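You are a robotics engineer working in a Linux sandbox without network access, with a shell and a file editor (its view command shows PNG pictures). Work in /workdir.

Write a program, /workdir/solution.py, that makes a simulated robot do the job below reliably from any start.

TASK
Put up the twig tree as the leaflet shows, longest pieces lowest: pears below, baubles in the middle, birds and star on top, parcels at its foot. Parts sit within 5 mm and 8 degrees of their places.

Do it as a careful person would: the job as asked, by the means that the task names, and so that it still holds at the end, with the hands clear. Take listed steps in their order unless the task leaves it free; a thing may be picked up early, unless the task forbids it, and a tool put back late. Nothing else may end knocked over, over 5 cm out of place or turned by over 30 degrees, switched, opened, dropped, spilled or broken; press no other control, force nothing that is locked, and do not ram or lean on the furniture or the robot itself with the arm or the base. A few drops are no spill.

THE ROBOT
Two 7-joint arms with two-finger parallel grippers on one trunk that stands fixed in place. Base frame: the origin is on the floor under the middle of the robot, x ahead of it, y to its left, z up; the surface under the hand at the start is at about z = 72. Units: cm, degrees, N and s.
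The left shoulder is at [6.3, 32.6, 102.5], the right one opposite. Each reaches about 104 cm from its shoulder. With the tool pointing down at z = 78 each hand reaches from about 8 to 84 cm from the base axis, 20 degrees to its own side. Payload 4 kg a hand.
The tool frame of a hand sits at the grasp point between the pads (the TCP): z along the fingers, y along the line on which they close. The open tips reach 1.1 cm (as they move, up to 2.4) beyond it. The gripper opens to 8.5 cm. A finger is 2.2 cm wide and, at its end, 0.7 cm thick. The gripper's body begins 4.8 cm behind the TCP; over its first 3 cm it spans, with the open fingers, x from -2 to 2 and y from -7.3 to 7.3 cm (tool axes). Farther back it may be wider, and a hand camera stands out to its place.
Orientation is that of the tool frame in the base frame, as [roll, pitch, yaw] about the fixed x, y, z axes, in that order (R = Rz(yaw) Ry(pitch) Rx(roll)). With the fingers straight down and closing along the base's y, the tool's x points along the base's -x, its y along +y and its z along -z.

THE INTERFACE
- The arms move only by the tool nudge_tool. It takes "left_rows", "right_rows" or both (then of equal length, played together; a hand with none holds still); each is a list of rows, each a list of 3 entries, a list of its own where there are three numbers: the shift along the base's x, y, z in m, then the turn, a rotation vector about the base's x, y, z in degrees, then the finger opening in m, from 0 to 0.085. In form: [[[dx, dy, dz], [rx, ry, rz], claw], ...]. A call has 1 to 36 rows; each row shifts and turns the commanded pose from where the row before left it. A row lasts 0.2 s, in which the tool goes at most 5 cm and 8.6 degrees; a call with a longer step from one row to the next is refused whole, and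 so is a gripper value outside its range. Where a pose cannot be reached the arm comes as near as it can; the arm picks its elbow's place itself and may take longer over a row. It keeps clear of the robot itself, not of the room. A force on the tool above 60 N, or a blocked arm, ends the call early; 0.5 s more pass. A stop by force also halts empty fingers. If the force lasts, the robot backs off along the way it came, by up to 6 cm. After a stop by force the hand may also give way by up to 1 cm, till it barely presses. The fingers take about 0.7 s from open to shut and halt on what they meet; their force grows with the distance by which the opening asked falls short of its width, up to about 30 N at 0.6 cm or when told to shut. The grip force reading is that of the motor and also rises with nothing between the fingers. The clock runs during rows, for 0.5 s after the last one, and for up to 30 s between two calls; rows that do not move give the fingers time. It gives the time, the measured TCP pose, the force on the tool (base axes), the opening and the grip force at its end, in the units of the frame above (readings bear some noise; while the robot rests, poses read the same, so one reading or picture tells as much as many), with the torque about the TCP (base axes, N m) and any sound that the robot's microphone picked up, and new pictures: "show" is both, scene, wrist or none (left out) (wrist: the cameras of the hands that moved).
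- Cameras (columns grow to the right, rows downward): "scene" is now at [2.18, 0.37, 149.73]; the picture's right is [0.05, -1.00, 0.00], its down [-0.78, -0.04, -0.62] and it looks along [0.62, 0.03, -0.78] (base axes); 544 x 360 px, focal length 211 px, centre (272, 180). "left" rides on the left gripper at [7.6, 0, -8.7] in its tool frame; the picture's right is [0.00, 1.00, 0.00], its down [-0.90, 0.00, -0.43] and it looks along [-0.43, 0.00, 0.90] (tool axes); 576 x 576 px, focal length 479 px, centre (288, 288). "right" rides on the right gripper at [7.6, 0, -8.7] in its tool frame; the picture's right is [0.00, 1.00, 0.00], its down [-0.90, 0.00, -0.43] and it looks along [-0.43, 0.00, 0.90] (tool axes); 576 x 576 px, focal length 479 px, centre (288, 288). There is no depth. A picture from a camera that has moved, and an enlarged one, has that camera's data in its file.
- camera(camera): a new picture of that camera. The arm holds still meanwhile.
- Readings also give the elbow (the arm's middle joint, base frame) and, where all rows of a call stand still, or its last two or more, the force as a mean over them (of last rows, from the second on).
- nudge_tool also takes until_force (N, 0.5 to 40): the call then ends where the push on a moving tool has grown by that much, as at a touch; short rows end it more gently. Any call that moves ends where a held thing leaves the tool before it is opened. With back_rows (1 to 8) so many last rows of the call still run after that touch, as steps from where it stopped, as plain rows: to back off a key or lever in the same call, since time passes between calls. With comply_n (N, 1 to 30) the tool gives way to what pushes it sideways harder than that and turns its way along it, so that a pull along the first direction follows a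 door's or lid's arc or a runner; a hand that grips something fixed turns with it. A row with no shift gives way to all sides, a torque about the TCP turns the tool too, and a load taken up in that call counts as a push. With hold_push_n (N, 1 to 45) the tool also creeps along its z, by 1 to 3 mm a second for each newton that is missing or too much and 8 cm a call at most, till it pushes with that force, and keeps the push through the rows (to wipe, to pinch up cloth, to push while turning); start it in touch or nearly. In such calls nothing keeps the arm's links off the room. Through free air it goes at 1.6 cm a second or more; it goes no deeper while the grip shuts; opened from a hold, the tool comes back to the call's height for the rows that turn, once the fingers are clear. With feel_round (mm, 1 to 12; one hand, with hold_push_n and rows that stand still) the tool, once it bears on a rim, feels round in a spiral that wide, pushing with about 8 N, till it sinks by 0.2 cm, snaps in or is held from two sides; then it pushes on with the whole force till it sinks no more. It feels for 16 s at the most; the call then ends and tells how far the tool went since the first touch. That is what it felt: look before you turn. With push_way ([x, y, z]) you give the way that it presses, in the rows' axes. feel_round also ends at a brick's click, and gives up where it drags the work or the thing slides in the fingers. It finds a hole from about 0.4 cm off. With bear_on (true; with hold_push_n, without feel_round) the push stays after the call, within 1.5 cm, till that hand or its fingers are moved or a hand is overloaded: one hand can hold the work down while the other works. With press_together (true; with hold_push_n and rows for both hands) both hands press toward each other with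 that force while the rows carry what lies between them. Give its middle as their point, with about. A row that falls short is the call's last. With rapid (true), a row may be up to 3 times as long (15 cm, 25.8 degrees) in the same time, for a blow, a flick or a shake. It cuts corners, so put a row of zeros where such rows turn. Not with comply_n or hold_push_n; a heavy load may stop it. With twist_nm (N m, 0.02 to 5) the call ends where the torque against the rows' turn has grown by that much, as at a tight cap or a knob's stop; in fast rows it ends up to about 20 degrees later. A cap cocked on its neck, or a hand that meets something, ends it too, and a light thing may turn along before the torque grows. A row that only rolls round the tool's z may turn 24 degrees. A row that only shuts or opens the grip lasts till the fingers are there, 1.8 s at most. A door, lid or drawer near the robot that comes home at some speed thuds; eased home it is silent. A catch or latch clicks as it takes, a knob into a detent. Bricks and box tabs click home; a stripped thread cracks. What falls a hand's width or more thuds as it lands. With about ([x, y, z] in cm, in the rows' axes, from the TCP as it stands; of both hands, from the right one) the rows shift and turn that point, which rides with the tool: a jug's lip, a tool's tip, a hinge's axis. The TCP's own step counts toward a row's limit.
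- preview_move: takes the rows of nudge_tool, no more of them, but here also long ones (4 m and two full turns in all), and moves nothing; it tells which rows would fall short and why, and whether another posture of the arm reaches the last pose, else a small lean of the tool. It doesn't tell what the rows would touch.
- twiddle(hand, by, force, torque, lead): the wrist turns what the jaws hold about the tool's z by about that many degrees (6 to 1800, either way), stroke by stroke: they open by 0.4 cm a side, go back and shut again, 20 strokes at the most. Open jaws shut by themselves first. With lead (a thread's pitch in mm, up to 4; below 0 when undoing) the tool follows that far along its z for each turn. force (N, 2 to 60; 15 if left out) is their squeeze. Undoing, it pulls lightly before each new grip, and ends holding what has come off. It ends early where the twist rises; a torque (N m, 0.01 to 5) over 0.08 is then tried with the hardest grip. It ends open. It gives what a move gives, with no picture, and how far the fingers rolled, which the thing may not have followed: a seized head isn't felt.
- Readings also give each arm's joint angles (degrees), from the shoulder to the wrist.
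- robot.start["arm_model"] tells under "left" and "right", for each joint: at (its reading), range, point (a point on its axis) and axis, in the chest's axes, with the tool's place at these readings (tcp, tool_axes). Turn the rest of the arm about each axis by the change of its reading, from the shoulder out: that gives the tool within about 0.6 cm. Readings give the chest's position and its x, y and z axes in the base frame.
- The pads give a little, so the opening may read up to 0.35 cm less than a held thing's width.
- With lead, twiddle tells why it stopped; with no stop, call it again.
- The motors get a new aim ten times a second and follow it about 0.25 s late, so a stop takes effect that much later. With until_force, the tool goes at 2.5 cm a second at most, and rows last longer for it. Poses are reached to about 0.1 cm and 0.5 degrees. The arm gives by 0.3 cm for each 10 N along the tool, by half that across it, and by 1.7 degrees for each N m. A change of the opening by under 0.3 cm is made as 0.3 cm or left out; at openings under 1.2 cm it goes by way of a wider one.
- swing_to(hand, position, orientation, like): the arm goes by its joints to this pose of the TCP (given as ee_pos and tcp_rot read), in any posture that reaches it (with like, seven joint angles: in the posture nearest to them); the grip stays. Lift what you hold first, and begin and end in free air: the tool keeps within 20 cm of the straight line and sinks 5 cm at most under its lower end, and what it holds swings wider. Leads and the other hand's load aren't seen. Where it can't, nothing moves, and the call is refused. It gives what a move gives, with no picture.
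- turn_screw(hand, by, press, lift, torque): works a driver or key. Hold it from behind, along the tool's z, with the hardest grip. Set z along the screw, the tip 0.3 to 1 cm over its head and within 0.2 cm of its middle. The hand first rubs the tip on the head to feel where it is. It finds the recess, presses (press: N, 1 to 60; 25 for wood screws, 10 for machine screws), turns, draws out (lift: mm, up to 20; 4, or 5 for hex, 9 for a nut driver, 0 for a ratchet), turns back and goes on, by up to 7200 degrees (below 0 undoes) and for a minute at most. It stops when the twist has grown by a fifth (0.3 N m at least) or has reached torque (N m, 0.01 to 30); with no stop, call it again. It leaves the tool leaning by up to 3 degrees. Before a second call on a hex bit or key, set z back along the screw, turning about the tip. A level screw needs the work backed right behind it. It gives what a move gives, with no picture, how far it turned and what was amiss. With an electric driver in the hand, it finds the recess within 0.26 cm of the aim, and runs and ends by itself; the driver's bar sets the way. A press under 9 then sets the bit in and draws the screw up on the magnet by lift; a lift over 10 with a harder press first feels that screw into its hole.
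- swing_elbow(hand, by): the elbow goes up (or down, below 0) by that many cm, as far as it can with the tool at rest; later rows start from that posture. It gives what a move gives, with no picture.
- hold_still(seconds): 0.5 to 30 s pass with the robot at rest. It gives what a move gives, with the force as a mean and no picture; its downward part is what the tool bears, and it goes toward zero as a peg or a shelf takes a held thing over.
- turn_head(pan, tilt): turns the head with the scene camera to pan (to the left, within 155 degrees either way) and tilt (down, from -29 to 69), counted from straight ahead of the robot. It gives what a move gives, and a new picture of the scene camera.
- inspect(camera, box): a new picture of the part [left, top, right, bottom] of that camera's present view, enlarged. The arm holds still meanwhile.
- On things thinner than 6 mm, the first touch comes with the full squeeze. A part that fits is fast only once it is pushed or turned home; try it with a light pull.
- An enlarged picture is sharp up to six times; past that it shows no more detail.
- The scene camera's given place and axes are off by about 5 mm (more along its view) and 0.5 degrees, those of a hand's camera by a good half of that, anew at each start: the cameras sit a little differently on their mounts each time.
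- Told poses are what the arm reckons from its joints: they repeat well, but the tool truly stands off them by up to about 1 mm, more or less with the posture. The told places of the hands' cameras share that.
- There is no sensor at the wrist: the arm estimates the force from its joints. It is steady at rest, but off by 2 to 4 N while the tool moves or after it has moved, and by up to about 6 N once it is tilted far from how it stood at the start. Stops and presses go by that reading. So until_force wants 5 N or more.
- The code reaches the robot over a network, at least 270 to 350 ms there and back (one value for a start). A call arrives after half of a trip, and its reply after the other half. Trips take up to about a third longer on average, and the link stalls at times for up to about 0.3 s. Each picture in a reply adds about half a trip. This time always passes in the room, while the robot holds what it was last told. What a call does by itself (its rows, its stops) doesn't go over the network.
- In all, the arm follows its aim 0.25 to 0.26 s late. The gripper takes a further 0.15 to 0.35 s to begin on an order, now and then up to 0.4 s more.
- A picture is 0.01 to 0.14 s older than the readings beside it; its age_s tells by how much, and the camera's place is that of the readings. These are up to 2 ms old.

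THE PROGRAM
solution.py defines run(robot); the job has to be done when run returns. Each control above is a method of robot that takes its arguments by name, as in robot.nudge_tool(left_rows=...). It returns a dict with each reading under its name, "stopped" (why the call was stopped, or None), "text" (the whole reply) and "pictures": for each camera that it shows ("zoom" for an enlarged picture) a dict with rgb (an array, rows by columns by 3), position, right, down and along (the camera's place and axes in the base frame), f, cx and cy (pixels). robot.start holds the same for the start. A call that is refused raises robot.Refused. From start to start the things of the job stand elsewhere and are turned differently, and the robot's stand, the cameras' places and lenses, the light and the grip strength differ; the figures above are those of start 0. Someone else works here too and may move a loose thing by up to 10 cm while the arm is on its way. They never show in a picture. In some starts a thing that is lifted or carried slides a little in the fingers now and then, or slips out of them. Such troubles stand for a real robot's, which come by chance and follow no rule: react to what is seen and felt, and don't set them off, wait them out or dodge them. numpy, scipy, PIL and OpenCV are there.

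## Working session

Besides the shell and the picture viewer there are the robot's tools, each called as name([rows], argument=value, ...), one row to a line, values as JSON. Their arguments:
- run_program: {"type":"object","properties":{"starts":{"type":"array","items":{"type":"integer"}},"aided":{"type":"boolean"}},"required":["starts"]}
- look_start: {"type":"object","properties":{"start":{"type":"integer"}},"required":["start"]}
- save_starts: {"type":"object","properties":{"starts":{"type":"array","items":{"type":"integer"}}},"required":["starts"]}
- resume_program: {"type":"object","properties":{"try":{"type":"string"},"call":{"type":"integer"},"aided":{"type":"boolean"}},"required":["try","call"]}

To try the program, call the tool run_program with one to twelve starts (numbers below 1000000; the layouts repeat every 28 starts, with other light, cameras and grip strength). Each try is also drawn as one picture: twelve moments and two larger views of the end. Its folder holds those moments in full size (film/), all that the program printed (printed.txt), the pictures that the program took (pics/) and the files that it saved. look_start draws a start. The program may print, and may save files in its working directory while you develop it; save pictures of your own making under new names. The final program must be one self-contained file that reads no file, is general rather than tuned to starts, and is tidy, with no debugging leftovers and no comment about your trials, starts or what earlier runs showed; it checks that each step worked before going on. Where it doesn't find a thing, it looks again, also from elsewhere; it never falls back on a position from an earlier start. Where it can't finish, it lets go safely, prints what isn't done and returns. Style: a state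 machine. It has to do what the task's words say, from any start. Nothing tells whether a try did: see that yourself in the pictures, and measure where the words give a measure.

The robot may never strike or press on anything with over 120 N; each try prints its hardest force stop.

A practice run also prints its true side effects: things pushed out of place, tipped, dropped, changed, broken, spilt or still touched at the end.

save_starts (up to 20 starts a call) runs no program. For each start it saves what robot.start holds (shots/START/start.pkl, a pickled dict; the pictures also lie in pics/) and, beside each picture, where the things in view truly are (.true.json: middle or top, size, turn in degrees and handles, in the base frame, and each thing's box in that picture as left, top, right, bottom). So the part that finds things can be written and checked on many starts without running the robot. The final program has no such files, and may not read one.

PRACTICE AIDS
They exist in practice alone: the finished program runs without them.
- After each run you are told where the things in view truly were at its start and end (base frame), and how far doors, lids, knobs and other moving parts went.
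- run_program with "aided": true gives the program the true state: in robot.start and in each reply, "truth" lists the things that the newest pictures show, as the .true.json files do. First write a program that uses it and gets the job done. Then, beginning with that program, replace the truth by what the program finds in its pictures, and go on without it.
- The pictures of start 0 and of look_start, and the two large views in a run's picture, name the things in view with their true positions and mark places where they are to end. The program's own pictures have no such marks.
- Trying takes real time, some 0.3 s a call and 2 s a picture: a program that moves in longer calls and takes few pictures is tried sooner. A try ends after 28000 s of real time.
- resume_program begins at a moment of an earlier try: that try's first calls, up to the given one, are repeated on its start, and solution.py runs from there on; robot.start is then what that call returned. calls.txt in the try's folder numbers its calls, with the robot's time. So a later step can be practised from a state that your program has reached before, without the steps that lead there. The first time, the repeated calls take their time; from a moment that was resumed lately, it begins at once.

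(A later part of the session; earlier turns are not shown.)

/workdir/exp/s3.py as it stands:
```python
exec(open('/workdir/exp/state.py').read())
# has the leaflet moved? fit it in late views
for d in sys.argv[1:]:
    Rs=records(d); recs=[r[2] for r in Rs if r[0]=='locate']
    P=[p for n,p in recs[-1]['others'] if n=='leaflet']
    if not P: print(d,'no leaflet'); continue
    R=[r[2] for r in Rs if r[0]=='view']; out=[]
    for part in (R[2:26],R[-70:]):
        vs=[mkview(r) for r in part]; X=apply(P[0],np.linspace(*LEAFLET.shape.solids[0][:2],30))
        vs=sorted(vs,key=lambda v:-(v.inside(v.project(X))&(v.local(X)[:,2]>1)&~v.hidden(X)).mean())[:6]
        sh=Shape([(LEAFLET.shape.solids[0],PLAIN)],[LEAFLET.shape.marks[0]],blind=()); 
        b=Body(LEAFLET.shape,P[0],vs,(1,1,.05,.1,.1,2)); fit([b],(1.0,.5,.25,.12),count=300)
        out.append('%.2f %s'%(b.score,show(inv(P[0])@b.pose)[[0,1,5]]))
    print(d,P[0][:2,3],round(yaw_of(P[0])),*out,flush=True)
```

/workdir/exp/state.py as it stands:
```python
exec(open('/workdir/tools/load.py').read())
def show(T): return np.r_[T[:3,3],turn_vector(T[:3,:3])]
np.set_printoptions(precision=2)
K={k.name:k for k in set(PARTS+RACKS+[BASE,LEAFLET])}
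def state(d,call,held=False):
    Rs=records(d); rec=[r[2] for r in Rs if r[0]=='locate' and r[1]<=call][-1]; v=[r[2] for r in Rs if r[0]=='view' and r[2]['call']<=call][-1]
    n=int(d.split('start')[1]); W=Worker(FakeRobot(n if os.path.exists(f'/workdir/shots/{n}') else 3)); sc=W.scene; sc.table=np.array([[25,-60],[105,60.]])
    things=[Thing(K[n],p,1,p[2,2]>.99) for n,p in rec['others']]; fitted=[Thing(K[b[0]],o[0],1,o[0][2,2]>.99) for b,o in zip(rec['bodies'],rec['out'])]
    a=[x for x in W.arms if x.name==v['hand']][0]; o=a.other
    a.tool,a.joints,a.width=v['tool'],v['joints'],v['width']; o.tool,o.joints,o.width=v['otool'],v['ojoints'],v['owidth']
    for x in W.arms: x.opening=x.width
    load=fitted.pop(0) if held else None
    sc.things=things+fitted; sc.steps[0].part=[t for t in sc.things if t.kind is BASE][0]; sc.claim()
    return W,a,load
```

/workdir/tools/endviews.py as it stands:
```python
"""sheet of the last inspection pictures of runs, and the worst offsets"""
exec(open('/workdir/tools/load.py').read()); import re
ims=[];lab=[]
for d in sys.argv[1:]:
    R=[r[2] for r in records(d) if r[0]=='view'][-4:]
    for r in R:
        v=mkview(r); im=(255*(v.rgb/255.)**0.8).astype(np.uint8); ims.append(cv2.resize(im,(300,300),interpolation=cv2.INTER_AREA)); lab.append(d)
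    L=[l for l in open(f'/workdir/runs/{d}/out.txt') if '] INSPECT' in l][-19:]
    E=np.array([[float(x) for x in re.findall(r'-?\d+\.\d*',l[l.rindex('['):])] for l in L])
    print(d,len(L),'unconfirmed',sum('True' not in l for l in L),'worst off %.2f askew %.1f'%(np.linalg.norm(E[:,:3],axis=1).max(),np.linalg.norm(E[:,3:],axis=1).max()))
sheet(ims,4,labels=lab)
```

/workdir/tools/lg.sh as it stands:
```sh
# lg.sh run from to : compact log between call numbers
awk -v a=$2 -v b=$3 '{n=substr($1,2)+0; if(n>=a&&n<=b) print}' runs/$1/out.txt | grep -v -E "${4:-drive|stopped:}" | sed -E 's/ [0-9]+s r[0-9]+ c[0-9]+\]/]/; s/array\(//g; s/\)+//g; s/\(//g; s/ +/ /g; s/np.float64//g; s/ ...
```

View /workdir/view/a.png

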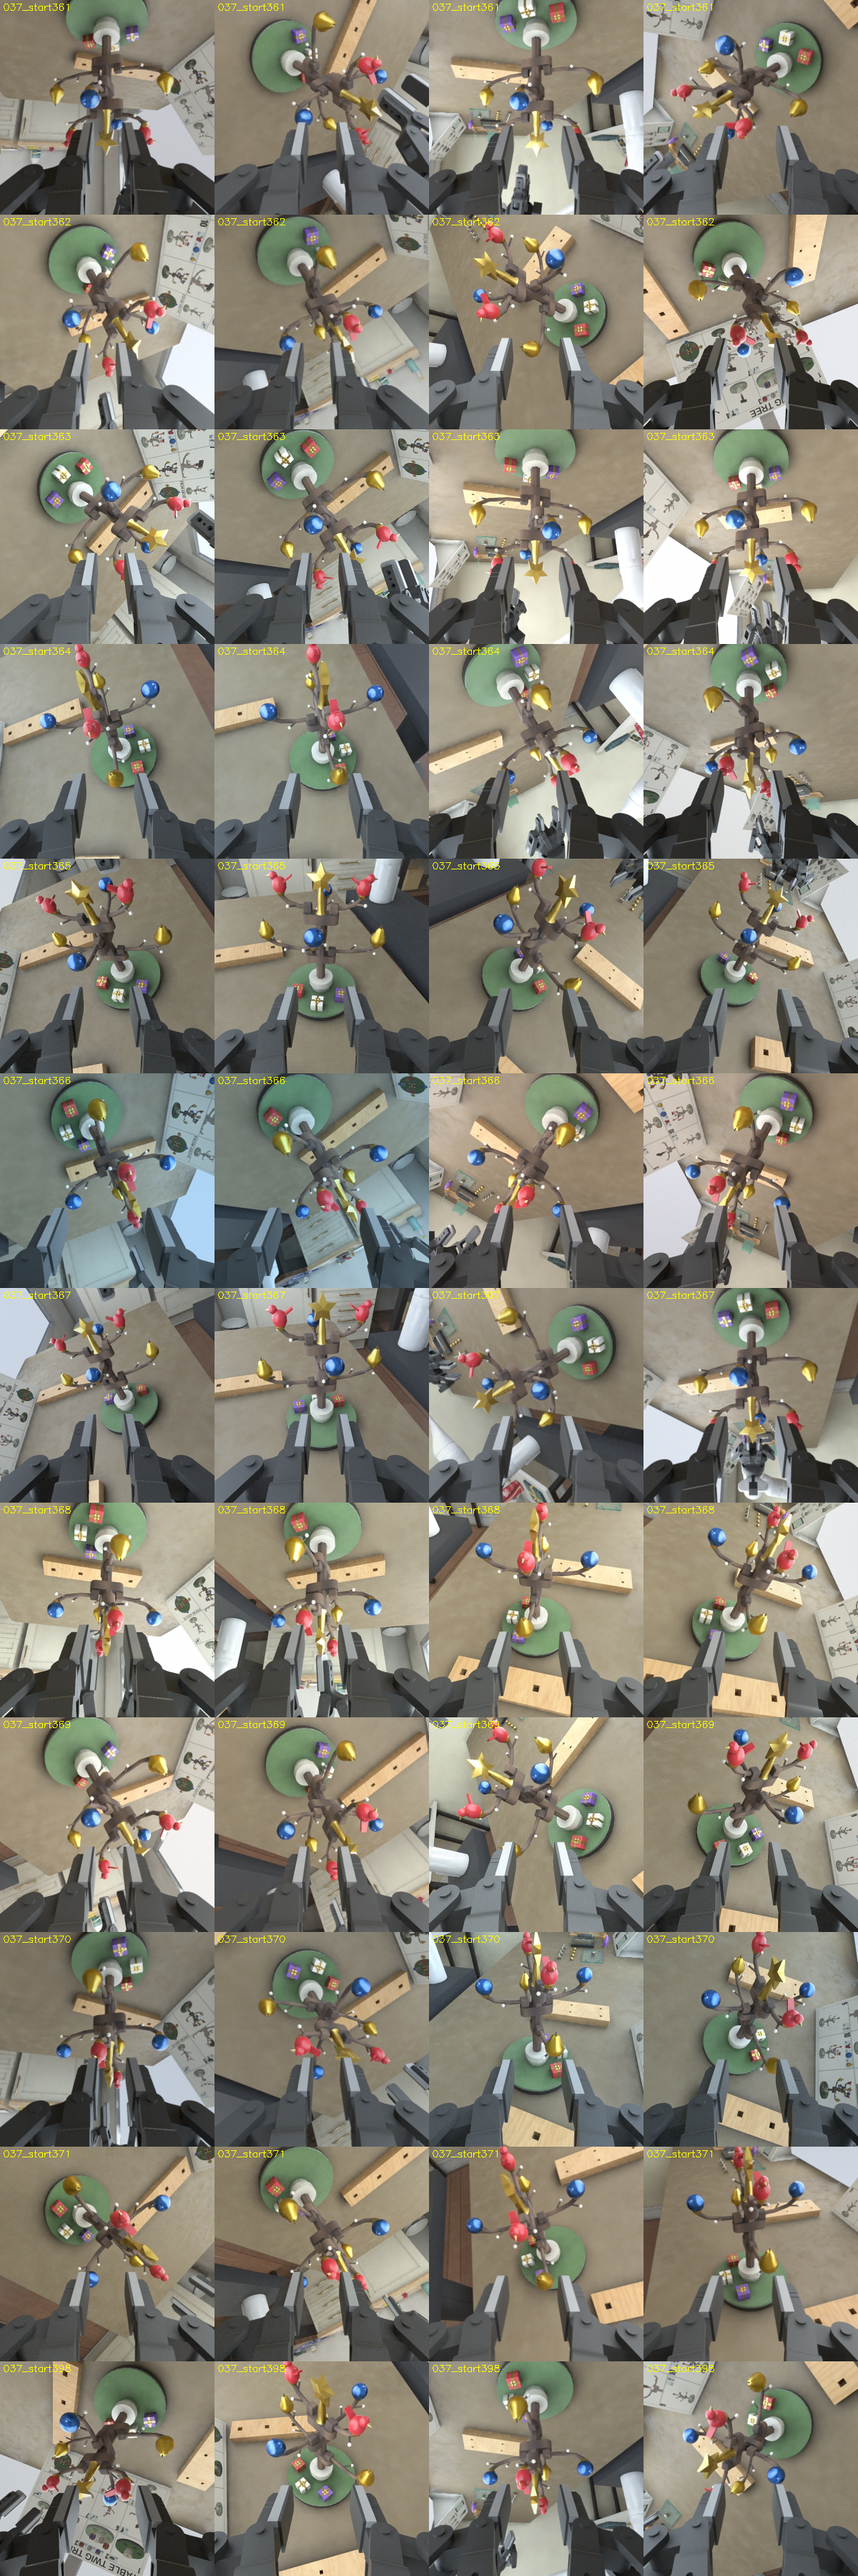

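```bash
cd /workdir; cat tools/dev.py | head -60; bash tools/lg.sh 037_start366 474 490 'loc ' | cut -c1-220; echo; bash tools/lg.sh 037_start367 380 394 'loc ' | cut -c1-220; echo;  bash tools/lg.sh 037_start371 408 422 'loc ' | cut -c1-220
```

```text
import pickle,time,traceback
np.set_printoptions(precision=2,suppress=True,linewidth=200)
def show(T): return np.r_[T[:3,3],turn_vector(T[:3,:3])]
class Dev:
    def __init__(s): s.out=None; s.n=0; s.clock=0; s.calls=0; s.on=True
    def log(s,*a):
        if not s.on: return
        if s.out is None: s.out=open('out.txt','w'); s.t0=time.time()
        print(f'[{s.calls} {s.clock:.0f}s r{time.time()-s.t0:.0f} c{time.process_time():.0f}]',*a,file=s.out,flush=True)
    def dump(s,rec):
        if not s.on: return
        with open('log.pkl','ab') as f: pickle.dump(rec,f)
    def view(s,v):
        v.n=s.n; s.n+=1; a=v.hand
        s.dump(('view',v.n,dict(call=s.calls,hand=a.name,told=v.told,mount=a.mount,offset=a.offset,f=v.f,centre=v.centre,tool=a.tool,width=a.width,otool=a.other.tool,owidth=a.other.width,ojoints=a.other.joints,joints=a.joints,jpg=cv2.imencode('.png',v.rgb)[1] if KEEP else None)))
KEEP=True
DEV=Dev()
_call=Arm.call
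def _logged(self,control,**kw):
    r=_call(self,control,**kw); DEV.calls+=1; DEV.clock=r.get('clock',DEV.clock); DEV.reply=r
    if r.get('stopped'): DEV.log('  stopped:',self.name,r['stopped'],self.force)
    for l in r.get('text','').split('\n'):
        if 'sound' in l.lower() or 'short' in l.lower(): DEV.log('  text:',l[:200])
    return r
Arm.call=_logged
_locate=locate
def _name(shape):
    for k in set(PARTS+RACKS+[BASE,LEAFLET]):
        if k.shape is shape: return k.name
def locate(bodies,others=(),loose=(),sweep=3.0):
    rec=dict(call=DEV.calls,bodies=[(_name(b.shape),b.first,b.sway,b.pivot,[v.n for v in b.views]) for b in bodies],others=[(_name(s),p) for s,p in others],loose=[v.n for v in loose],cams={v.n:v.pose for b in bodies for v in b.views})
    t=time.process_time(); _locate(bodies,others,loose,sweep); rec['out']=[(b.pose,b.score) for b in bodies]; rec['outcams']={v.n:v.pose for b in bodies for v in b.views}; DEV.dump(('locate',DEV.calls,rec))
    f=lambda a:'['+' '.join(f'{x:.2f}'.replace('0.','.') for x in a[:3])+' '+' '.join(f'{x:.1f}' for x in a[3:])+']'
    DEV.log('loc',f'{time.process_time()-t:.1f}s',*[f"| {_name(b.shape)} "+' '.join(f'v{v.n}:{h.mean():.2f}/{len(h)}' for v,h in b.hits.items())+' '+f(show(inv(b.first)@b.pose)) for b in bodies],*['cam'+f(show(inv(rec['cams'][v.n])@v.pose)) for v in loose[:1]])
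[477] == VERIFY bauble
[477] SITS bauble [-0.01 0.01 -0.01 -0.23 0.17 0. ]
[477] == CHOOSE bauble
[477] options [0.2, 0.2, 0.2, 0.9]
[477] == PICK_UP bird
[477] pick bird [58.44 -26.94 72. ] 0.2 right 2.1 3.5 [0.01 -0.26 -0.97]
[479] drive right 22 0.10049370705197969, 0.3094456238439778 [-0.1 50.7 -31.7 83.1 43.2 64.3 -133.5] 25
[480] !! TROUBLE the right elbow has swung the wrong way 
[480] == RECOVER bird
[481] == CHOOSE bird
[481] options [1.7, 0.2, 0.2, 0.9]
[481] == PICK_UP bird
[481] pick bird [64.92 -34.93 72. ] 0.2 right 2.1 3.5 [0.23 0.11 -0.97]
[481] swing home right [51.4 58.3 68.2 82.9 -40.2 70. -70.6]
[485] drive right 15 0.0677108429395537, 0.13582051551248445 [-44.1 72.1 -80.6 92.5 77.9 66.2 -21.8] 72
[488] grip right bird 2.1 2.08 [-2.2 -1.9 0.8]
[488] lift 1 3.0 [0. 0. 0.]
[489] == CARRY bird
[489] == SEAT bird
[490] drive right 8 0.09427582480692297, 0.0 [-37.5 54.2 -93. 63.2 59.7 92.6 -5.8] 75

[380] drive right 4 0.063659950005991, 0.12522351765488982 [-3.1 47.9 -69.5 66.1 42.6 69.7 82.5] 53
[382] drive right 29 0.11621005202477606, 0.22360676341648184 [-88.5 22.4 -72.8 97.3 20.3 68.8 -78. ] 28
[384] drive left 16 0.13183900020474415, 0.3250166965408031 [30.6 34. 0.2 108.4 -10.5 30.5 -42.3] 1
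[385] !! TROUBLE the left elbow has swung the wrong way 
[385] == RECOVER short branch
[386] == CHOOSE short branch
[386] options [6.5, 5.6, 6.6, 5.7]
[386] == PICK_UP short branch
[386] pick short branch [44.16 5.07 72.74] 5.6 left 0.6 2.0 [0.07 -0.14 -0.99]
[386] swing home left [75.7 51.6 78.8 108.9 -64.7 69.8 5.5]
[391] drive left 32 0.18465392955230858, 0.23222371623349908 [-12.1 74.3 -89.5 106.9 79.6 77.1 64.5] 79
[394] grip left short branch 0.6 0.65 [2. -1.6 -0.3]
[394] lift 1 0.829791247844696 [0. 0. 0.]

[408] == VERIFY short branch
[408] SITS short branch [0.07 -0.01 0.02 -0.25 1.84 -0.06]
[408] == CHOOSE short branch
[408] options [6.7]
[408] == PICK_UP short branch
[408] pick short branch [76.68 10.85 73.43] 6.7 left 0.7 2.0999999999999996 [0.5 0.14 -0.85]
[410] drive right 23 0.18560526190156174, 0.4123105187492881 [-90.3 33.1 -88.2 96.7 33.6 75.5 -92.3] 45
[412] drive left 9 0.1540509099281487, 0.15807495791377818 [-20. 48.9 -41. 106. -72.1 10.7 89.2] 30
[413] !! TROUBLE the left elbow has swung the wrong way 
[413] == RECOVER short branch
[414] == CHOOSE short branch
[414] options [7.0]
[414] == PICK_UP short branch
[414] pick short branch [76.68 10.85 73.43] 7.0 left 0.7 2.0999999999999996 [0.5 0.14 -0.85]
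[414] swing home left [45. 55.7 71.2 111.7 -105.6 88.1 87.4]
[418] drive left 29 0.15052086348648688, 0.24281525132818915 [3.4 70.9 -65. 76.6 97.2 73.6 57.6] 60
[421] grip left short branch 0.7 0.76 [0.7 -1.3 -0.4]
[421] lift 1 2.1830761432647705 [0. 0. 0.]
[422] == CARRY short branch
[422] == HAND_OVER short branch
```

run_program(starts=[372,373,374,375,376,377,378,379,380,381,382,383])

```text
start 372: the program ran to its end; ended at 1357 s after 623 calls; force stops 0; side effects: none; picture: runs/038_start372/film.png
truly, at the start (base frame, cm): tree base middle [60.6, -0.6, 74.6], turned -80.0 degrees; tiny parcel middle [43.4, -36.1, 73.2], turned -49.0 degrees; tiny parcel middle [38.5, -42.9, 73.2], turned -140.0 degrees; tiny parcel middle [49.9, -29.8, 73.2], turned 68.0 degrees; long trunk piece middle [66.0, -18.0, 76.6], turned -89.0 degrees; long branch middle [36.3, -1.0, 73.1], turned 90.0 degrees; tree pear middle [63.0, -27.2, 73.9], turned -8.0 degrees; long branch middle [32.6, 13.9, 73.1], turned 152.0 degrees; tree pear middle [65.2, -40.1, 73.9], turned 173.0 degrees; medium trunk piece middle [43.8, -17.3, 75.3], turned 56.0 degrees; medium branch middle [55.2, 25.7, 74.7], turned -29.0 degrees; tree bauble middle [73.4, -29.2, 73.2], turned -94.0 degrees; medium branch middle [73.1, 9.2, 72.9], turned 80.0 degrees; tree bauble middle [67.8, -29.8, 73.2], turned -77.0 degrees; short trunk piece middle [58.6, -18.1, 75.2], turned -89.0 degrees; short branch middle [47.2, -7.0, 73.1], turned -13.0 degrees
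truly, at the end (base frame, cm): tree base middle [60.6, -0.6, 74.6], turned -80.0 degrees; tiny parcel middle [56.7, 3.6, 74.6], turned -81.0 degrees; tiny parcel middle [55.1, -1.6, 74.6], turned 99.0 degrees; tiny parcel middle [58.4, -5.9, 74.6], turned -170.0 degrees; long trunk piece middle [60.6, -0.6, 79.6], turned 100.0 degrees; long branch middle [59.5, 5.4, 84.8], turned 100.0 degrees; tree pear middle [58.9, 9.3, 88.6], turned -130.0 degrees; long branch middle [61.6, -6.6, 84.8], turned -80.0 degrees; tree pear middle [62.3, -10.6, 88.6], turned 131.0 degrees; medium trunk piece middle [60.6, -0.6, 85.3], turned -170.0 degrees; medium branch middle [55.5, -1.5, 89.9], turned -170.0 degrees; tree bauble middle [52.5, -2.0, 92.9], turned -90.0 degrees; medium branch middle [65.7, 0.3, 89.9], turned 10.0 degrees; tree bauble middle [68.6, 0.8, 92.9], turned -112.0 degrees; short trunk piece middle [60.6, -0.6, 89.6], turned -80.0 degrees; short branch middle [59.8, 3.5, 93.5], turned 100.0 degrees
The tree is up.

start 373: the program ran to its end; ended at 1148 s after 537 calls; force stops 0; side effects: none; picture: runs/038_start373/film.png
truly, at the start (base frame, cm): tree base middle [60.4, 1.9, 74.6], turned -98.0 degrees; tiny parcel middle [41.0, -17.7, 73.2], turned -60.0 degrees; tiny parcel middle [42.5, -31.9, 73.2], turned -57.0 degrees; tiny parcel middle [42.1, -22.6, 73.2], turned 90.0 degrees; long trunk piece middle [67.3, -13.4, 76.6], turned -89.0 degrees; long branch middle [53.6, 16.3, 73.1], turned 6.0 degrees; tree pear middle [53.3, -28.5, 73.9], turned -149.0 degrees; long branch middle [42.9, 7.6, 73.1], turned -162.0 degrees; tree pear middle [65.2, -30.2, 73.9], turned -45.0 degrees; medium trunk piece middle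 [40.8, -2.2, 75.3], turned -88.0 degrees; medium branch middle [37.1, 16.1, 72.9], turned -134.0 degrees; tree bauble middle [73.5, -23.2, 73.2], turned -67.0 degrees; medium branch middle [68.2, 26.4, 75.0], turned -79.0 degrees; tree bauble middle [84.7, -33.6, 73.2], turned 139.0 degrees; short trunk piece middle [59.9, -13.5, 75.2], turned -89.0 degrees; short branch middle [75.7, 0.3, 73.1], turned -19.0 degrees
truly, at the end (base frame, cm): tree base middle [60.4, 1.9, 74.6], turned -98.0 degrees; tiny parcel middle [58.1, 7.0, 74.6], turned 173.0 degrees; tiny parcel middle [54.9, 2.6, 74.6], turned 172.0 degrees; tiny parcel middle [56.8, -2.5, 74.6], turned 83.0 degrees; long trunk piece middle [60.4, 1.9, 79.6], turned -98.0 degrees; long branch middle [61.3, 7.9, 84.8], turned 82.0 degrees; tree pear middle [59.1, -8.1, 88.6], turned 94.0 degrees; long branch middle [59.6, -4.2, 84.8], turned -98.0 degrees; tree pear middle [61.8, 11.9, 88.6], turned -49.0 degrees; medium trunk piece middle [60.5, 1.9, 85.3], turned 172.0 degrees; medium branch middle [65.6, 1.1, 89.9], turned -8.0 degrees; tree bauble middle [68.6, 0.7, 92.9], turned -139.0 degrees; medium branch middle [55.4, 2.6, 89.9], turned 172.0 degrees; tree bauble middle [52.3, 3.0, 92.9], turned 172.0 degrees; short trunk piece middle [60.5, 1.9, 89.6], turned -98.0 degrees; short branch middle [59.8, -2.3, 93.5], turned -98.0 degrees
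The tree is up.

start 374: the program ran to its end; ended at 1354 s after 598 calls; force stops 0; side effects: none; picture: runs/038_start374/film.png
truly, at the start (base frame, cm): tree base middle [61.3, 10.8, 74.6], turned -87.0 degrees; tiny parcel middle [55.0, -20.0, 73.2], turned -64.0 degrees; tiny parcel middle [50.2, -19.4, 73.2], turned 157.0 degrees; tiny parcel middle [44.3, -11.7, 73.2], turned -83.0 degrees; long trunk piece middle [60.9, -2.9, 76.6], turned -87.0 degrees; long branch middle [45.5, 17.3, 73.1], turned 45.0 degrees; tree pear middle [62.5, -14.5, 73.9], turned 157.0 degrees; long branch middle [34.1, 24.2, 73.1], turned 19.0 degrees; tree pear middle [66.6, -21.4, 73.9], turned -20.0 degrees; medium trunk piece middle [46.2, -3.6, 75.9], turned -87.0 degrees; medium branch middle [79.7, 37.7, 72.9], turned 120.0 degrees; tree bauble middle [69.4, -14.8, 73.2], turned -122.0 degrees; medium branch middle [56.5, 44.3, 72.9], turned -112.0 degrees; tree bauble middle [82.3, -21.0, 73.2], turned -80.0 degrees; short trunk piece middle [53.5, -3.2, 75.2], turned -87.0 degrees; short branch middle [71.0, 22.3, 73.1], turned -37.0 degrees
truly, at the end (base frame, cm): tree base middle [47.8, 11.1, 74.6], turned -88.0 degrees; tiny parcel middle [44.6, 15.7, 74.6], turned -88.0 degrees; tiny parcel middle [42.2, 10.8, 74.6], turned 3.0 degrees; tiny parcel middle [45.1, 6.1, 74.6], turned -87.0 degrees; long trunk piece middle [47.8, 11.1, 79.6], turned -88.0 degrees; long branch middle [48.0, 5.0, 84.8], turned -88.0 degrees; tree pear middle [47.5, 21.2, 88.6], turned 162.0 degrees; long branch middle [47.6, 17.2, 84.8], turned 92.0 degrees; tree pear middle [48.1, 1.0, 88.6], turned -75.0 degrees; medium trunk piece middle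 [47.8, 11.1, 85.3], turned 2.0 degrees; medium branch middle [52.9, 11.3, 89.9], turned 2.0 degrees; tree bauble middle [55.9, 11.5, 92.9], turned -138.0 degrees; medium branch middle [42.6, 10.9, 89.9], turned -178.0 degrees; tree bauble middle [39.6, 10.8, 92.9], turned -15.0 degrees; short trunk piece middle [47.8, 11.1, 89.6], turned -88.0 degrees; short branch middle [47.6, 15.3, 93.5], turned 92.0 degrees
The tree is up.

start 375: the program ran to its end; ended at 1420 s after 614 calls; force stops 0; side effects: none; picture: runs/038_start375/film.png
truly, at the start (base frame, cm): tree base middle [69.1, 9.3, 74.6], turned -6.0 degrees; tiny parcel middle [40.1, -9.7, 73.2], turned 102.0 degrees; tiny parcel middle [40.6, -18.3, 73.2], turned 70.0 degrees; tiny parcel middle [52.2, -20.7, 73.2], turned -53.0 degrees; long trunk piece middle [72.3, -8.5, 76.6], turned -101.0 degrees; long branch middle [65.0, 42.6, 73.1], turned 83.0 degrees; tree pear middle [69.4, -22.0, 73.9], turned -44.0 degrees; long branch middle [54.6, 39.8, 73.1], turned 173.0 degrees; tree pear middle [75.3, -32.9, 73.9], turned -67.0 degrees; medium trunk piece middle [49.1, -6.8, 75.3], turned -78.0 degrees; medium branch middle [72.4, 37.1, 73.2], turned 148.0 degrees; tree bauble middle [81.1, -20.7, 73.2], turned 80.0 degrees; medium branch middle [50.6, 16.6, 72.9], turned -133.0 degrees; tree bauble middle [88.1, -24.5, 73.2], turned -109.0 degrees; short trunk piece middle [65.1, -7.2, 75.2], turned -101.0 degrees; short branch middle [46.7, 11.4, 73.1], turned -170.0 degrees
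truly, at the end (base frame, cm): tree base middle [49.7, 9.3, 74.6], turned -4.0 degrees; tiny parcel middle [44.8, 6.5, 74.6], turned 86.0 degrees; tiny parcel middle [49.4, 3.8, 74.6], turned 176.0 degrees; tiny parcel middle [54.3, 6.0, 74.6], turned 177.0 degrees; long trunk piece middle [49.7, 9.3, 79.6], turned 176.0 degrees; long branch middle [55.8, 8.9, 84.8], turned -4.0 degrees; tree pear middle [39.6, 9.9, 88.6], turned 13.0 degrees; long branch middle [43.6, 9.7, 84.8], turned 176.0 degrees; tree pear middle [59.8, 8.6, 88.6], turned -7.0 degrees; medium trunk piece middle [49.7, 9.3, 85.3], turned -94.0 degrees; medium branch middle [50.0, 14.4, 89.9], turned 87.0 degrees; tree bauble middle [49.2, 1.1, 92.9], turned 83.0 degrees; medium branch middle [49.4, 4.1, 89.9], turned -94.0 degrees; tree bauble middle [50.2, 17.4, 92.9], turned -117.0 degrees; short trunk piece middle [49.7, 9.3, 89.6], turned -4.0 degrees; short branch middle [53.9, 9.0, 93.5], turned -4.0 degrees
The tree is up.

start 376: the program ran to its end; ended at 1253 s after 585 calls; force stops 0; side effects: none; picture: runs/038_start376/film.png
truly, at the start (base frame, cm): tree base middle [58.4, 5.7, 74.6], turned -92.0 degrees; tiny parcel middle [31.8, -17.1, 73.2], turned 29.0 degrees; tiny parcel middle [42.2, -33.9, 73.2], turned -89.0 degrees; tiny parcel middle [37.4, -8.3, 73.2], turned 124.0 degrees; long trunk piece middle [66.0, -14.7, 76.0], turned 176.0 degrees; long branch middle [58.6, 36.6, 74.4], turned -129.0 degrees; tree pear middle [58.5, -23.5, 73.9], turned -95.0 degrees; long branch middle [49.4, 34.7, 74.4], turned -105.0 degrees; tree pear middle [67.5, -31.0, 73.9], turned 20.0 degrees; medium trunk piece middle [43.4, -1.4, 75.3],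 turned 12.0 degrees; medium branch middle [36.7, 4.5, 73.3], turned -132.0 degrees; tree bauble middle [76.8, -20.6, 73.2], turned -91.0 degrees; medium branch middle [74.1, 28.6, 72.9], turned -22.0 degrees; tree bauble middle [69.7, -23.1, 73.2], turned -100.0 degrees; short trunk piece middle [59.5, -10.5, 75.2], turned -90.0 degrees; short branch middle [68.6, 17.6, 73.1], turned -38.0 degrees
truly, at the end (base frame, cm): tree base middle [55.2, 4.4, 74.6], turned -87.0 degrees; tiny parcel middle [52.0, 9.0, 74.6], turned 92.0 degrees; tiny parcel middle [49.7, 4.1, 74.6], turned 93.0 degrees; tiny parcel middle [52.4, -0.5, 74.6], turned 3.0 degrees; long trunk piece middle [55.2, 4.4, 79.6], turned -87.0 degrees; long branch middle [55.5, -1.7, 84.8], turned -87.0 degrees; tree pear middle [55.7, -5.7, 88.6], turned 100.0 degrees; long branch middle [54.9, 10.5, 84.8], turned 93.0 degrees; tree pear middle [54.7, 14.5, 88.6], turned 95.0 degrees; medium trunk piece middle [55.2, 4.4, 85.3], turned 2.0 degrees; medium branch middle [60.3, 4.6, 89.9], turned 2.0 degrees; tree bauble middle [47.0, 4.1, 92.9], turned 32.0 degrees; medium branch middle [50.1, 4.2, 89.9], turned -178.0 degrees; tree bauble middle [63.3, 4.8, 92.9], turned -131.0 degrees; short trunk piece middle [55.2, 4.4, 89.6], turned -88.0 degrees; short branch middle [55.4, 0.2, 93.5], turned -88.0 degrees
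The tree is up.

start 377: the program ran to its end; ended at 1226 s after 556 calls; force stops 0; side effects: none; picture: runs/038_start377/film.png
truly, at the start (base frame, cm): tree base middle [58.1, -6.1, 74.6], turned -6.0 degrees; tiny parcel middle [46.4, -38.8, 73.2], turned 122.0 degrees; tiny parcel middle [31.9, -33.9, 73.2], turned -155.0 degrees; tiny parcel middle [46.9, -28.0, 73.2], turned -32.0 degrees; long trunk piece middle [66.5, -20.2, 76.6], turned -90.0 degrees; long branch middle [38.3, 13.1, 73.1], turned -124.0 degrees; tree pear middle [64.8, -26.8, 73.9], turned 163.0 degrees; long branch middle [68.8, 13.8, 72.9], turned 16.0 degrees; tree pear middle [48.6, -45.2, 73.9], turned 94.0 degrees; medium trunk piece middle [47.1, -18.9, 75.3], turned 166.0 degrees; medium branch middle [38.3, -1.4, 72.9], turned -157.0 degrees; tree bauble middle [68.8, -33.1, 73.2], turned -98.0 degrees; medium branch middle [83.5, 34.5, 73.2], turned 19.0 degrees; tree bauble middle [77.6, -36.7, 73.2], turned -115.0 degrees; short trunk piece middle [59.1, -20.1, 75.2], turned -90.0 degrees; short branch middle [46.1, 10.4, 73.1], turned -179.0 degrees
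truly, at the end (base frame, cm): tree base middle [54.6, -4.7, 74.6], turned -8.0 degrees; tiny parcel middle [49.5, -7.0, 74.6], turned 172.0 degrees; tiny parcel middle [53.8, -10.3, 74.6], turned 82.0 degrees; tiny parcel middle [58.9, -8.4, 74.6], turned -8.0 degrees; long trunk piece middle [54.6, -4.7, 79.6], turned -8.0 degrees; long branch middle [48.6, -3.8, 84.8], turned 172.0 degrees; tree pear middle [44.6, -3.3, 88.6], turned 55.0 degrees; long branch middle [60.6, -5.6, 84.8], turned -8.0 degrees; tree pear middle [64.6, -6.2, 88.6], turned -41.0 degrees; medium trunk piece middle [54.6, -4.7, 85.3], turned -98.0 degrees; medium branch middle [55.3, 0.4, 89.9], turned 82.0 degrees; tree bauble middle [53.5, -12.9, 92.9], turned 125.0 degrees; medium branch middle [53.9, -9.8, 89.9], turned -98.0 degrees; tree bauble middle [55.8, 3.4, 92.9], turned 6.0 degrees; short trunk piece middle [54.6, -4.7, 89.6], turned 172.0 degrees; short branch middle [58.7, -5.3, 93.5], turned -8.0 degrees
The tree is up.

start 378: the program ran to its end; ended at 1202 s after 540 calls; force stops 0; side effects: none; picture: runs/038_start378/film.png
truly, at the start (base frame, cm): tree base middle [72.3, 6.1, 74.6], turned -6.0 degrees; tiny parcel middle [59.2, -34.2, 73.2], turned 101.0 degrees; tiny parcel middle [45.1, -19.8, 73.2], turned 48.0 degrees; tiny parcel middle [64.3, -25.4, 73.2], turned -99.0 degrees; long trunk piece middle [71.6, -10.8, 76.6], turned -92.0 degrees; long branch middle [46.9, 21.9, 73.1], turned -18.0 degrees; tree pear middle [83.1, -20.0, 73.9], turned -61.0 degrees; long branch middle [57.4, 21.3, 73.1], turned 106.0 degrees; tree pear middle [71.6, -33.5, 73.9], turned 86.0 degrees; medium trunk piece middle [45.3, -10.4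, 75.3], turned 180.0 degrees; tree bauble middle [72.8, -25.4, 73.2], turned -72.0 degrees; medium branch middle [75.8, 26.7, 74.7], turned 92.0 degrees; tree bauble middle [86.9, -31.9, 73.2], turned 133.0 degrees; short trunk piece middle [64.2, -10.6, 75.2], turned -92.0 degrees; short branch middle [64.2, 46.0, 73.1], turned 124.0 degrees; tree bird middle [70.2, -17.7, 73.4], turned -86.0 degrees
truly, at the end (base frame, cm): tree base middle [58.5, 3.8, 74.6], turned 2.0 degrees; tiny parcel middle [53.8, 0.6, 74.6], turned -178.0 degrees; tiny parcel middle [58.7, -1.8, 74.6], turned 93.0 degrees; tiny parcel middle [63.4, 1.0, 74.6], turned -87.0 degrees; long trunk piece middle [58.5, 3.8, 79.6], turned -178.0 degrees; long branch middle [52.4, 3.6, 84.8], turned -178.0 degrees; tree pear middle [68.6, 4.2, 88.6], turned 24.0 degrees; long branch middle [64.6, 4.0, 84.8], turned 2.0 degrees; tree pear middle [48.4, 3.5, 88.6], turned -140.0 degrees; medium trunk piece middle [58.5, 3.8, 85.3], turned 92.0 degrees; medium branch middle [58.7, -1.3, 89.9], turned -88.0 degrees; tree bauble middle [58.8, -4.3, 92.9], turned -6.0 degrees; medium branch middle [58.3, 9.0, 89.9], turned 92.0 degrees; tree bauble middle [58.2, 12.0, 92.9], turned 117.0 degrees; short trunk piece middle [58.5, 3.8, 89.6], turned -178.0 degrees; short branch middle [54.3, 3.7, 93.5], turned -178.0 degrees
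The tree is up.

start 379: the program ran to its end; ended at 1234 s after 578 calls; force stops 0; side effects: none; picture: runs/038_start379/film.png
truly, at the start (base frame, cm): tree base middle [60.9, 8.5, 74.6], turned 68.0 degrees; tiny parcel middle [45.7, -17.4, 73.2], turned -43.0 degrees; tiny parcel middle [37.6, -28.5, 73.2], turned 39.0 degrees; tiny parcel middle [42.3, -6.0, 73.2], turned -69.0 degrees; long trunk piece middle [68.6, -15.0, 76.0], turned 174.0 degrees; long branch middle [58.3, 43.7, 73.1], turned 146.0 degrees; tree pear middle [66.2, -24.1, 73.9], turned 129.0 degrees; long branch middle [44.9, 16.3, 73.1], turned 83.0 degrees; tree pear middle [71.8, -32.5, 73.9], turned 19.0 degrees; medium trunk piece middle [36.2, -8.0, 75.3], turned -133.0 degrees; medium branch middle [71.4, 37.5, 73.3], turned 170.0 degrees; tree bauble middle [75.4, -20.3, 73.2], turned -96.0 degrees; medium branch middle [56.0, 28.4, 75.0], turned -8.0 degrees; tree bauble middle [75.4, -26.7, 73.2], turned -100.0 degrees; short trunk piece middle [58.3, -10.2, 75.2], turned -89.0 degrees; short branch middle [74.6, -2.5, 73.1], turned -59.0 degrees
truly, at the end (base frame, cm): tree base middle [55.1, 5.0, 74.6], turned 69.0 degrees; tiny parcel middle [56.2, -0.5, 74.6], turned 68.0 degrees; tiny parcel middle [60.3, 3.0, 74.6], turned 159.0 degrees; tiny parcel middle [59.6, 8.3, 74.6], turned 159.0 degrees; long trunk piece middle [55.1, 5.0, 79.6], turned -111.0 degrees; long branch middle [57.3, 10.7, 84.8], turned 69.0 degrees; tree pear middle [51.4, -4.4, 88.6], turned 27.0 degrees; long branch middle [52.9, -0.7, 84.8], turned -111.0 degrees; tree pear middle [58.7, 14.4, 88.6], turned -36.0 degrees; medium trunk piece middle [55.1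, 5.0, 85.3], turned 159.0 degrees; medium branch middle [50.3, 6.8, 89.9], turned 159.0 degrees; tree bauble middle [62.7, 2.0, 92.9], turned 1.0 degrees; medium branch middle [59.9, 3.1, 89.9], turned -21.0 degrees; tree bauble middle [47.5, 7.9, 92.9], turned 12.0 degrees; short trunk piece middle [55.1, 5.0, 89.6], turned -111.0 degrees; short branch middle [53.6, 1.1, 93.5], turned -111.0 degrees
The tree is up.

start 380: the program ran to its end; ended at 1998 s after 879 calls; force stops 0; side effects: none; picture: runs/038_start380/film.png
truly, at the start (base frame, cm): tree base middle [74.5, 10.1, 74.6], turned 90.0 degrees; tiny parcel middle [55.3, -26.0, 73.2], turned 102.0 degrees; tiny parcel middle [44.4, -24.3, 73.2], turned -23.0 degrees; tiny parcel middle [47.7, -5.6, 73.2], turned -127.0 degrees; long trunk piece middle [71.9, -5.5, 76.6], turned -90.0 degrees; long branch middle [56.2, 9.4, 73.1], turned 64.0 degrees; tree pear middle [73.2, -14.8, 73.9], turned -96.0 degrees; long branch middle [62.3, 31.8, 74.5], turned 45.0 degrees; tree pear middle [65.0, -23.1, 73.9], turned -91.0 degrees; medium trunk piece middle [44.4, 5.4, 75.3], turned 138.0 degrees; medium branch middle [71.4, 24.8, 72.9], turned 102.0 degrees; tree bauble middle [81.7, -15.3, 73.2], turned -100.0 degrees; medium branch middle [51.3, 20.4, 72.9], turned -174.0 degrees; tree bauble middle [90.7, -19.9, 73.2], turned -115.0 degrees; short trunk piece middle [64.5, -5.5, 75.2], turned -90.0 degrees; short branch middle [46.1, 15.2, 73.1], turned 125.0 degrees
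truly, at the end (base frame, cm): tree base middle [50.9, 8.2, 74.6], turned 91.0 degrees; tiny parcel middle [54.0, 3.6, 74.6], turned 1.0 degrees; tiny parcel middle [56.6, 8.4, 74.6], turned -89.0 degrees; tiny parcel middle [53.8, 13.1, 74.6], turned -178.0 degrees; long trunk piece middle [50.9, 8.2, 79.6], turned -89.0 degrees; long branch middle [50.8, 14.3, 84.8], turned 91.0 degrees; tree pear middle [51.1, -1.9, 88.6], turned -19.0 degrees; long branch middle [51.0, 2.1, 84.8], turned -89.0 degrees; tree pear middle [50.8, 18.4, 88.6], turned -19.0 degrees; medium trunk piece middle [50.9, 8.2, 85.3], turned 1.0 degrees; medium branch middle [56.1, 8.4, 89.9], turned 1.0 degrees; tree bauble middle [59.1, 8.4, 92.9], turned 1.0 degrees; medium branch middle [45.8, 8.1, 89.9], turned -179.0 degrees; tree bauble middle [42.8, 8.1, 92.9], turned -22.0 degrees; short trunk piece middle [51.0, 8.3, 89.6], turned -89.0 degrees; short branch middle [50.9, 12.4, 93.5], turned 91.0 degrees
The tree is up.

start 381: the program ran to its end; ended at 1246 s after 571 calls; force stops 0; side effects: none; picture: runs/038_start381/film.png
truly, at the start (base frame, cm): tree base middle [56.7, 7.5, 74.6], turned 62.0 degrees; tiny parcel middle [38.8, -18.5, 73.2], turned 166.0 degrees; tiny parcel middle [50.6, -28.4, 73.2], turned 73.0 degrees; tiny parcel middle [33.1, -6.3, 73.2], turned -85.0 degrees; long trunk piece middle [66.9, -10.5, 76.6], turned -90.0 degrees; long branch middle [40.5, 34.3, 73.1], turned -134.0 degrees; tree pear middle [68.4, -17.6, 73.9], turned 39.0 degrees; long branch middle [58.1, 26.5, 75.0], turned 87.0 degrees; tree pear middle [80.8, -24.0, 73.9], turned 68.0 degrees; medium trunk piece middle [52.2, -10.5, 75.9],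 turned -90.0 degrees; medium branch middle [77.4, 33.3, 73.3], turned 136.0 degrees; tree bauble middle [66.3, -23.6, 73.2], turned -87.0 degrees; medium branch middle [70.7, 44.1, 72.9], turned 29.0 degrees; tree bauble middle [74.2, -22.9, 73.2], turned -125.0 degrees; short trunk piece middle [59.5, -10.5, 75.2], turned -90.0 degrees; short branch middle [53.2, 24.8, 75.7], turned -90.0 degrees
truly, at the end (base frame, cm): tree base middle [53.1, 6.0, 74.6], turned 60.0 degrees; tiny parcel middle [53.3, 0.4, 74.6], turned 59.0 degrees; tiny parcel middle [58.1, 3.2, 74.6], turned 59.0 degrees; tiny parcel middle [58.2, 8.6, 74.6], turned 150.0 degrees; long trunk piece middle [53.2, 6.0, 79.6], turned -120.0 degrees; long branch middle [56.2, 11.3, 84.8], turned 60.0 degrees; tree pear middle [48.1, -2.7, 88.6], turned -52.0 degrees; long branch middle [50.1, 0.7, 84.8], turned -120.0 degrees; tree pear middle [58.3, 14.8, 88.6], turned 69.0 degrees; medium trunk piece middle [53.2, 6.0, 85.3], turned -29.0 degrees; medium branch middle [48.7, 8.6, 89.9], turned 151.0 degrees; tree bauble middle [46.1, 10.1, 92.9], turned 64.0 degrees; medium branch middle [57.7, 3.5, 89.9], turned -29.0 degrees; tree bauble middle [60.3, 2.0, 92.9], turned 7.0 degrees; short trunk piece middle [53.2, 6.0, 89.6], turned 61.0 degrees; short branch middle [55.3, 9.7, 93.5], turned 61.0 degrees
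The tree is up.

start 382: the program ran to its end; ended at 1330 s after 617 calls; force stops 0; side effects: none; picture: runs/038_start382/film.png
truly, at the start (base frame, cm): tree base middle [72.9, -8.6, 74.6], turned -180.0 degrees; tiny parcel middle [43.2, -29.6, 73.2], turned 162.0 degrees; tiny parcel middle [45.3, -50.2, 73.2], turned 129.0 degrees; tiny parcel middle [46.7, -23.0, 73.2], turned 121.0 degrees; long trunk piece middle [71.2, -22.7, 76.6], turned -84.0 degrees; long branch middle [72.8, 5.7, 73.1], turned 179.0 degrees; tree pear middle [73.5, -37.8, 73.9], turned -89.0 degrees; long branch middle [63.8, 28.0, 73.1], turned 20.0 degrees; tree pear middle [70.4, -52.2, 73.9], turned 26.0 degrees; medium trunk piece middle [56.6, -24.1, 75.9], turned -84.0 degrees; medium branch middle [87.1, 19.2, 73.3], turned -27.0 degrees; tree bauble middle [79.6, -31.0, 73.2], turned 119.0 degrees; medium branch middle [52.8, 0.5, 72.9], turned -21.0 degrees; tree bauble middle [68.5, -30.8, 73.2], turned -104.0 degrees; short trunk piece middle [63.9, -23.4, 75.2], turned -84.0 degrees; short branch middle [55.2, -15.4, 73.1], turned -116.0 degrees
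truly, at the end (base frame, cm): tree base middle [53.3, -0.8, 74.6], turned 177.0 degrees; tiny parcel middle [58.2, 1.9, 74.6], turned 87.0 degrees; tiny parcel middle [53.7, 4.8, 74.6], turned 86.0 degrees; tiny parcel middle [48.7, 2.5, 74.6], turned 87.0 degrees; long trunk piece middle [53.3, -0.8, 79.6], turned -3.0 degrees; long branch middle [47.2, -0.5, 84.8], turned 177.0 degrees; tree pear middle [63.5, -1.3, 88.6], turned -34.0 degrees; long branch middle [59.4, -1.1, 84.8], turned -3.0 degrees; tree pear middle [43.2, -0.3, 88.6], turned 110.0 degrees; medium trunk piece middle [53.3, -0.8, 85.3], turned 87.0 degrees; medium branch middle [53.6, 4.3, 89.9], turned 87.0 degrees; tree bauble middle [52.9, -9.0, 92.9], turned 56.0 degrees; medium branch middle [53.1, -6.0, 89.9], turned -93.0 degrees; tree bauble middle [53.7, 7.4, 92.9], turned 46.0 degrees; short trunk piece middle [53.3, -0.8, 89.6], turned -3.0 degrees; short branch middle [57.5, -1.0, 93.5], turned -3.0 degrees
The tree is up.

start 383: the program ran to its end; ended at 1329 s after 587 calls; force stops 0; side effects: none; picture: runs/038_start383/film.png
truly, at the start (base frame, cm): tree base middle [71.3, 2.9, 74.6], turned -93.0 degrees; tiny parcel middle [45.9, -24.9, 73.2], turned -53.0 degrees; tiny parcel middle [38.3, -35.3, 73.2], turned 126.0 degrees; tiny parcel middle [62.9, -27.3, 73.2], turned 96.0 degrees; long trunk piece middle [71.9, -15.5, 76.6], turned -90.0 degrees; long branch middle [67.2, 17.9, 75.7], turned -90.0 degrees; tree pear middle [69.2, -26.0, 73.9], turned -75.0 degrees; long branch middle [71.5, 37.3, 73.1], turned 83.0 degrees; tree pear middle [72.7, -30.9, 73.9], turned -82.0 degrees; medium trunk piece middle [43.5, -5.5, 75.3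], turned 73.0 degrees; medium branch middle [77.3, 29.0, 73.1], turned -169.0 degrees; tree bauble middle [82.3, -28.0, 73.2], turned -63.0 degrees; medium branch middle [55.3, 9.8, 72.9], turned -98.0 degrees; tree bauble middle [66.6, -39.1, 73.2], turned 167.0 degrees; short trunk piece middle [62.6, -11.0, 74.6], turned -48.0 degrees; short branch middle [46.4, 20.6, 73.1], turned 144.0 degrees
truly, at the end (base frame, cm): tree base middle [55.7, 3.1, 74.6], turned -92.0 degrees; tiny parcel middle [52.8, 8.0, 74.6], turned 87.0 degrees; tiny parcel middle [50.1, 3.3, 74.6], turned -92.0 degrees; tiny parcel middle [52.5, -1.6, 74.6], turned 89.0 degrees; long trunk piece middle [55.6, 3.1, 79.6], turned -92.0 degrees; long branch middle [55.4, -3.0, 84.8], turned -92.0 degrees; tree pear middle [56.0, 13.1, 88.6], turned 147.0 degrees; long branch middle [55.9, 9.2, 84.8], turned 88.0 degrees; tree pear middle [55.2, -7.0, 88.6], turned 63.0 degrees; medium trunk piece middle [55.6, 3.1, 85.3], turned -3.0 degrees; medium branch middle [60.8, 2.9, 89.9], turned -3.0 degrees; tree bauble middle [47.5, 3.4, 92.9], turned 52.0 degrees; medium branch middle [50.5, 3.3, 89.9], turned 177.0 degrees; tree bauble middle [63.8, 2.7, 92.9], turned 151.0 degrees; short trunk piece middle [55.6, 3.1, 89.6], turned -93.0 degrees; short branch middle [55.8, 7.3, 93.5], turned 87.0 degrees
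The tree is up.
```

```bash
cd /workdir; R=$(ls runs | grep ^038); for d in $R; do echo == $d; grep "TROUBLE\|lift 13" runs/$d/out.txt | cut -c1-130; done; python3 exp/s3.py $R | awk '{print $1,$5,$6,$7,$8,$9,$10,$11,$12,$13,$14,$15}'; python3 tools/endviews.py $R
```

```text
== 038_start372
[133 313s r506 c59] !! TROUBLE a move was stopped: stopped in row 13 (right hand): the held thing left the tool; the commanded pos
[305 675s r927 c92] !! TROUBLE the medium branch is not where it was 
[479 1056s r1337 c137] !! TROUBLE the fingers missed the pear 
[482 1060s r1340 c138] !! TROUBLE the pear is not where it was 
== 038_start373
== 038_start374
[301 700s r973 c113] !! TROUBLE the medium branch is not where it was 
[376 876s r1131 c126] !! TROUBLE the short branch has moved too close to the fingers that hold it 
== 038_start375
[142 415s r688 c159] !! TROUBLE the medium branch is not where it was 
== 038_start376
[313 699s r912 c81] !! TROUBLE the medium branch is not where it was 
== 038_start377
[307 675s r883 c90] !! TROUBLE the left elbow has swung the wrong way 
== 038_start378
== 038_start379
[293 638s r903 c122] !! TROUBLE the medium branch is not where it was 
== 038_start380
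[214 532s r781 c122] !! TROUBLE the medium branch is not where it was 
[630 1445s r1599 c198] !! TROUBLE a move was stopped: stopped in row 15 (left hand): the held thing left the tool; the commanded p
[682 1564s r1689 c208] !! TROUBLE a move was stopped: stopped in row 15 (right hand): the held thing left the tool; the commanded 
[729 1668s r1768 c216] !! TROUBLE a move was stopped: stopped in row 23 (right hand): the held thing left the tool; the commanded 
== 038_start381
[222 510s r697 c67] !! TROUBLE the long branch is not where it was 
== 038_start382
[168 400s r609 c88] !! TROUBLE the medium branch is not where it was 
== 038_start383
[101 242s r468 c64] !! TROUBLE the medium branch is not where it was 
[387 872s r1124 c116] !! TROUBLE the left elbow has swung the wrong way 
038_start372 0.59 [-0.2 0.45 0.39] 0.72 [-0.26 -0.43 -0.16]   
038_start373 0.63 [-0.2 0.01 -0.27] 0.75 [-0.38 0.04 -0.3 ]  
038_start374 0.57 [-0.09 0.1 -0.27] 0.60 [-0.05 0.07 0.03]   
038_start375 0.53 [-0.13 0.01 0.04] 0.72 [ 0.24 -0.15 -0.24]  
038_start376 0.54 [-0.21 -0.01 -0. ] 0.67 [-0.17 0. -0.3 ] 
038_start377 0.43 [0.31 0.28 0.03] 0.75 [ 0.16 0.32 -0.15]  
038_start378 0.58 [-0.21 -0.2 -0.13] 0.68 [-0.05 -0.1 0.21]   
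038_start379 -1 0.63 [-0.03 0. 0. ] 0.75 [-0.09 -0.09 0.01] 
038_start380 0.63 [-0.41 0.1 -0.03] 0.74 [-0.09 -0.1 0.32]   
038_start381 0.54 [-0.27 0.03 -0.03] 0.72 [0.14 0.08 0.16]   
038_start382 2 0.64 [-0.07 -0.05 -0.06] 0.75 [ 0.02 -0.02 -0.07] 
038_start383 0.50 [-0.11 -0.02 0.4 ] 0.72 [-0.13 -0.01 -0.12]  
038_start372 19 unconfirmed 0 worst off 0.14 askew 2.0
038_start373 19 unconfirmed 0 worst off 0.12 askew 2.4
038_start374 19 unconfirmed 0 worst off 0.16 askew 2.2
038_start375 19 unconfirmed 0 worst off 0.13 askew 1.6
038_start376 19 unconfirmed 0 worst off 0.14 askew 2.6
038_start377 19 unconfirmed 0 worst off 0.17 askew 3.0
038_start378 19 unconfirmed 0 worst off 0.13 askew 1.7
038_start379 19 unconfirmed 0 worst off 0.12 askew 1.7
038_start380 19 unconfirmed 0 worst off 0.14 askew 2.6
038_start381 19 unconfirmed 0 worst off 0.14 askew 1.7
038_start382 19 unconfirmed 0 worst off 0.15 askew 1.6
038_start383 19 unconfirmed 0 worst off 0.16 askew 1.6
```

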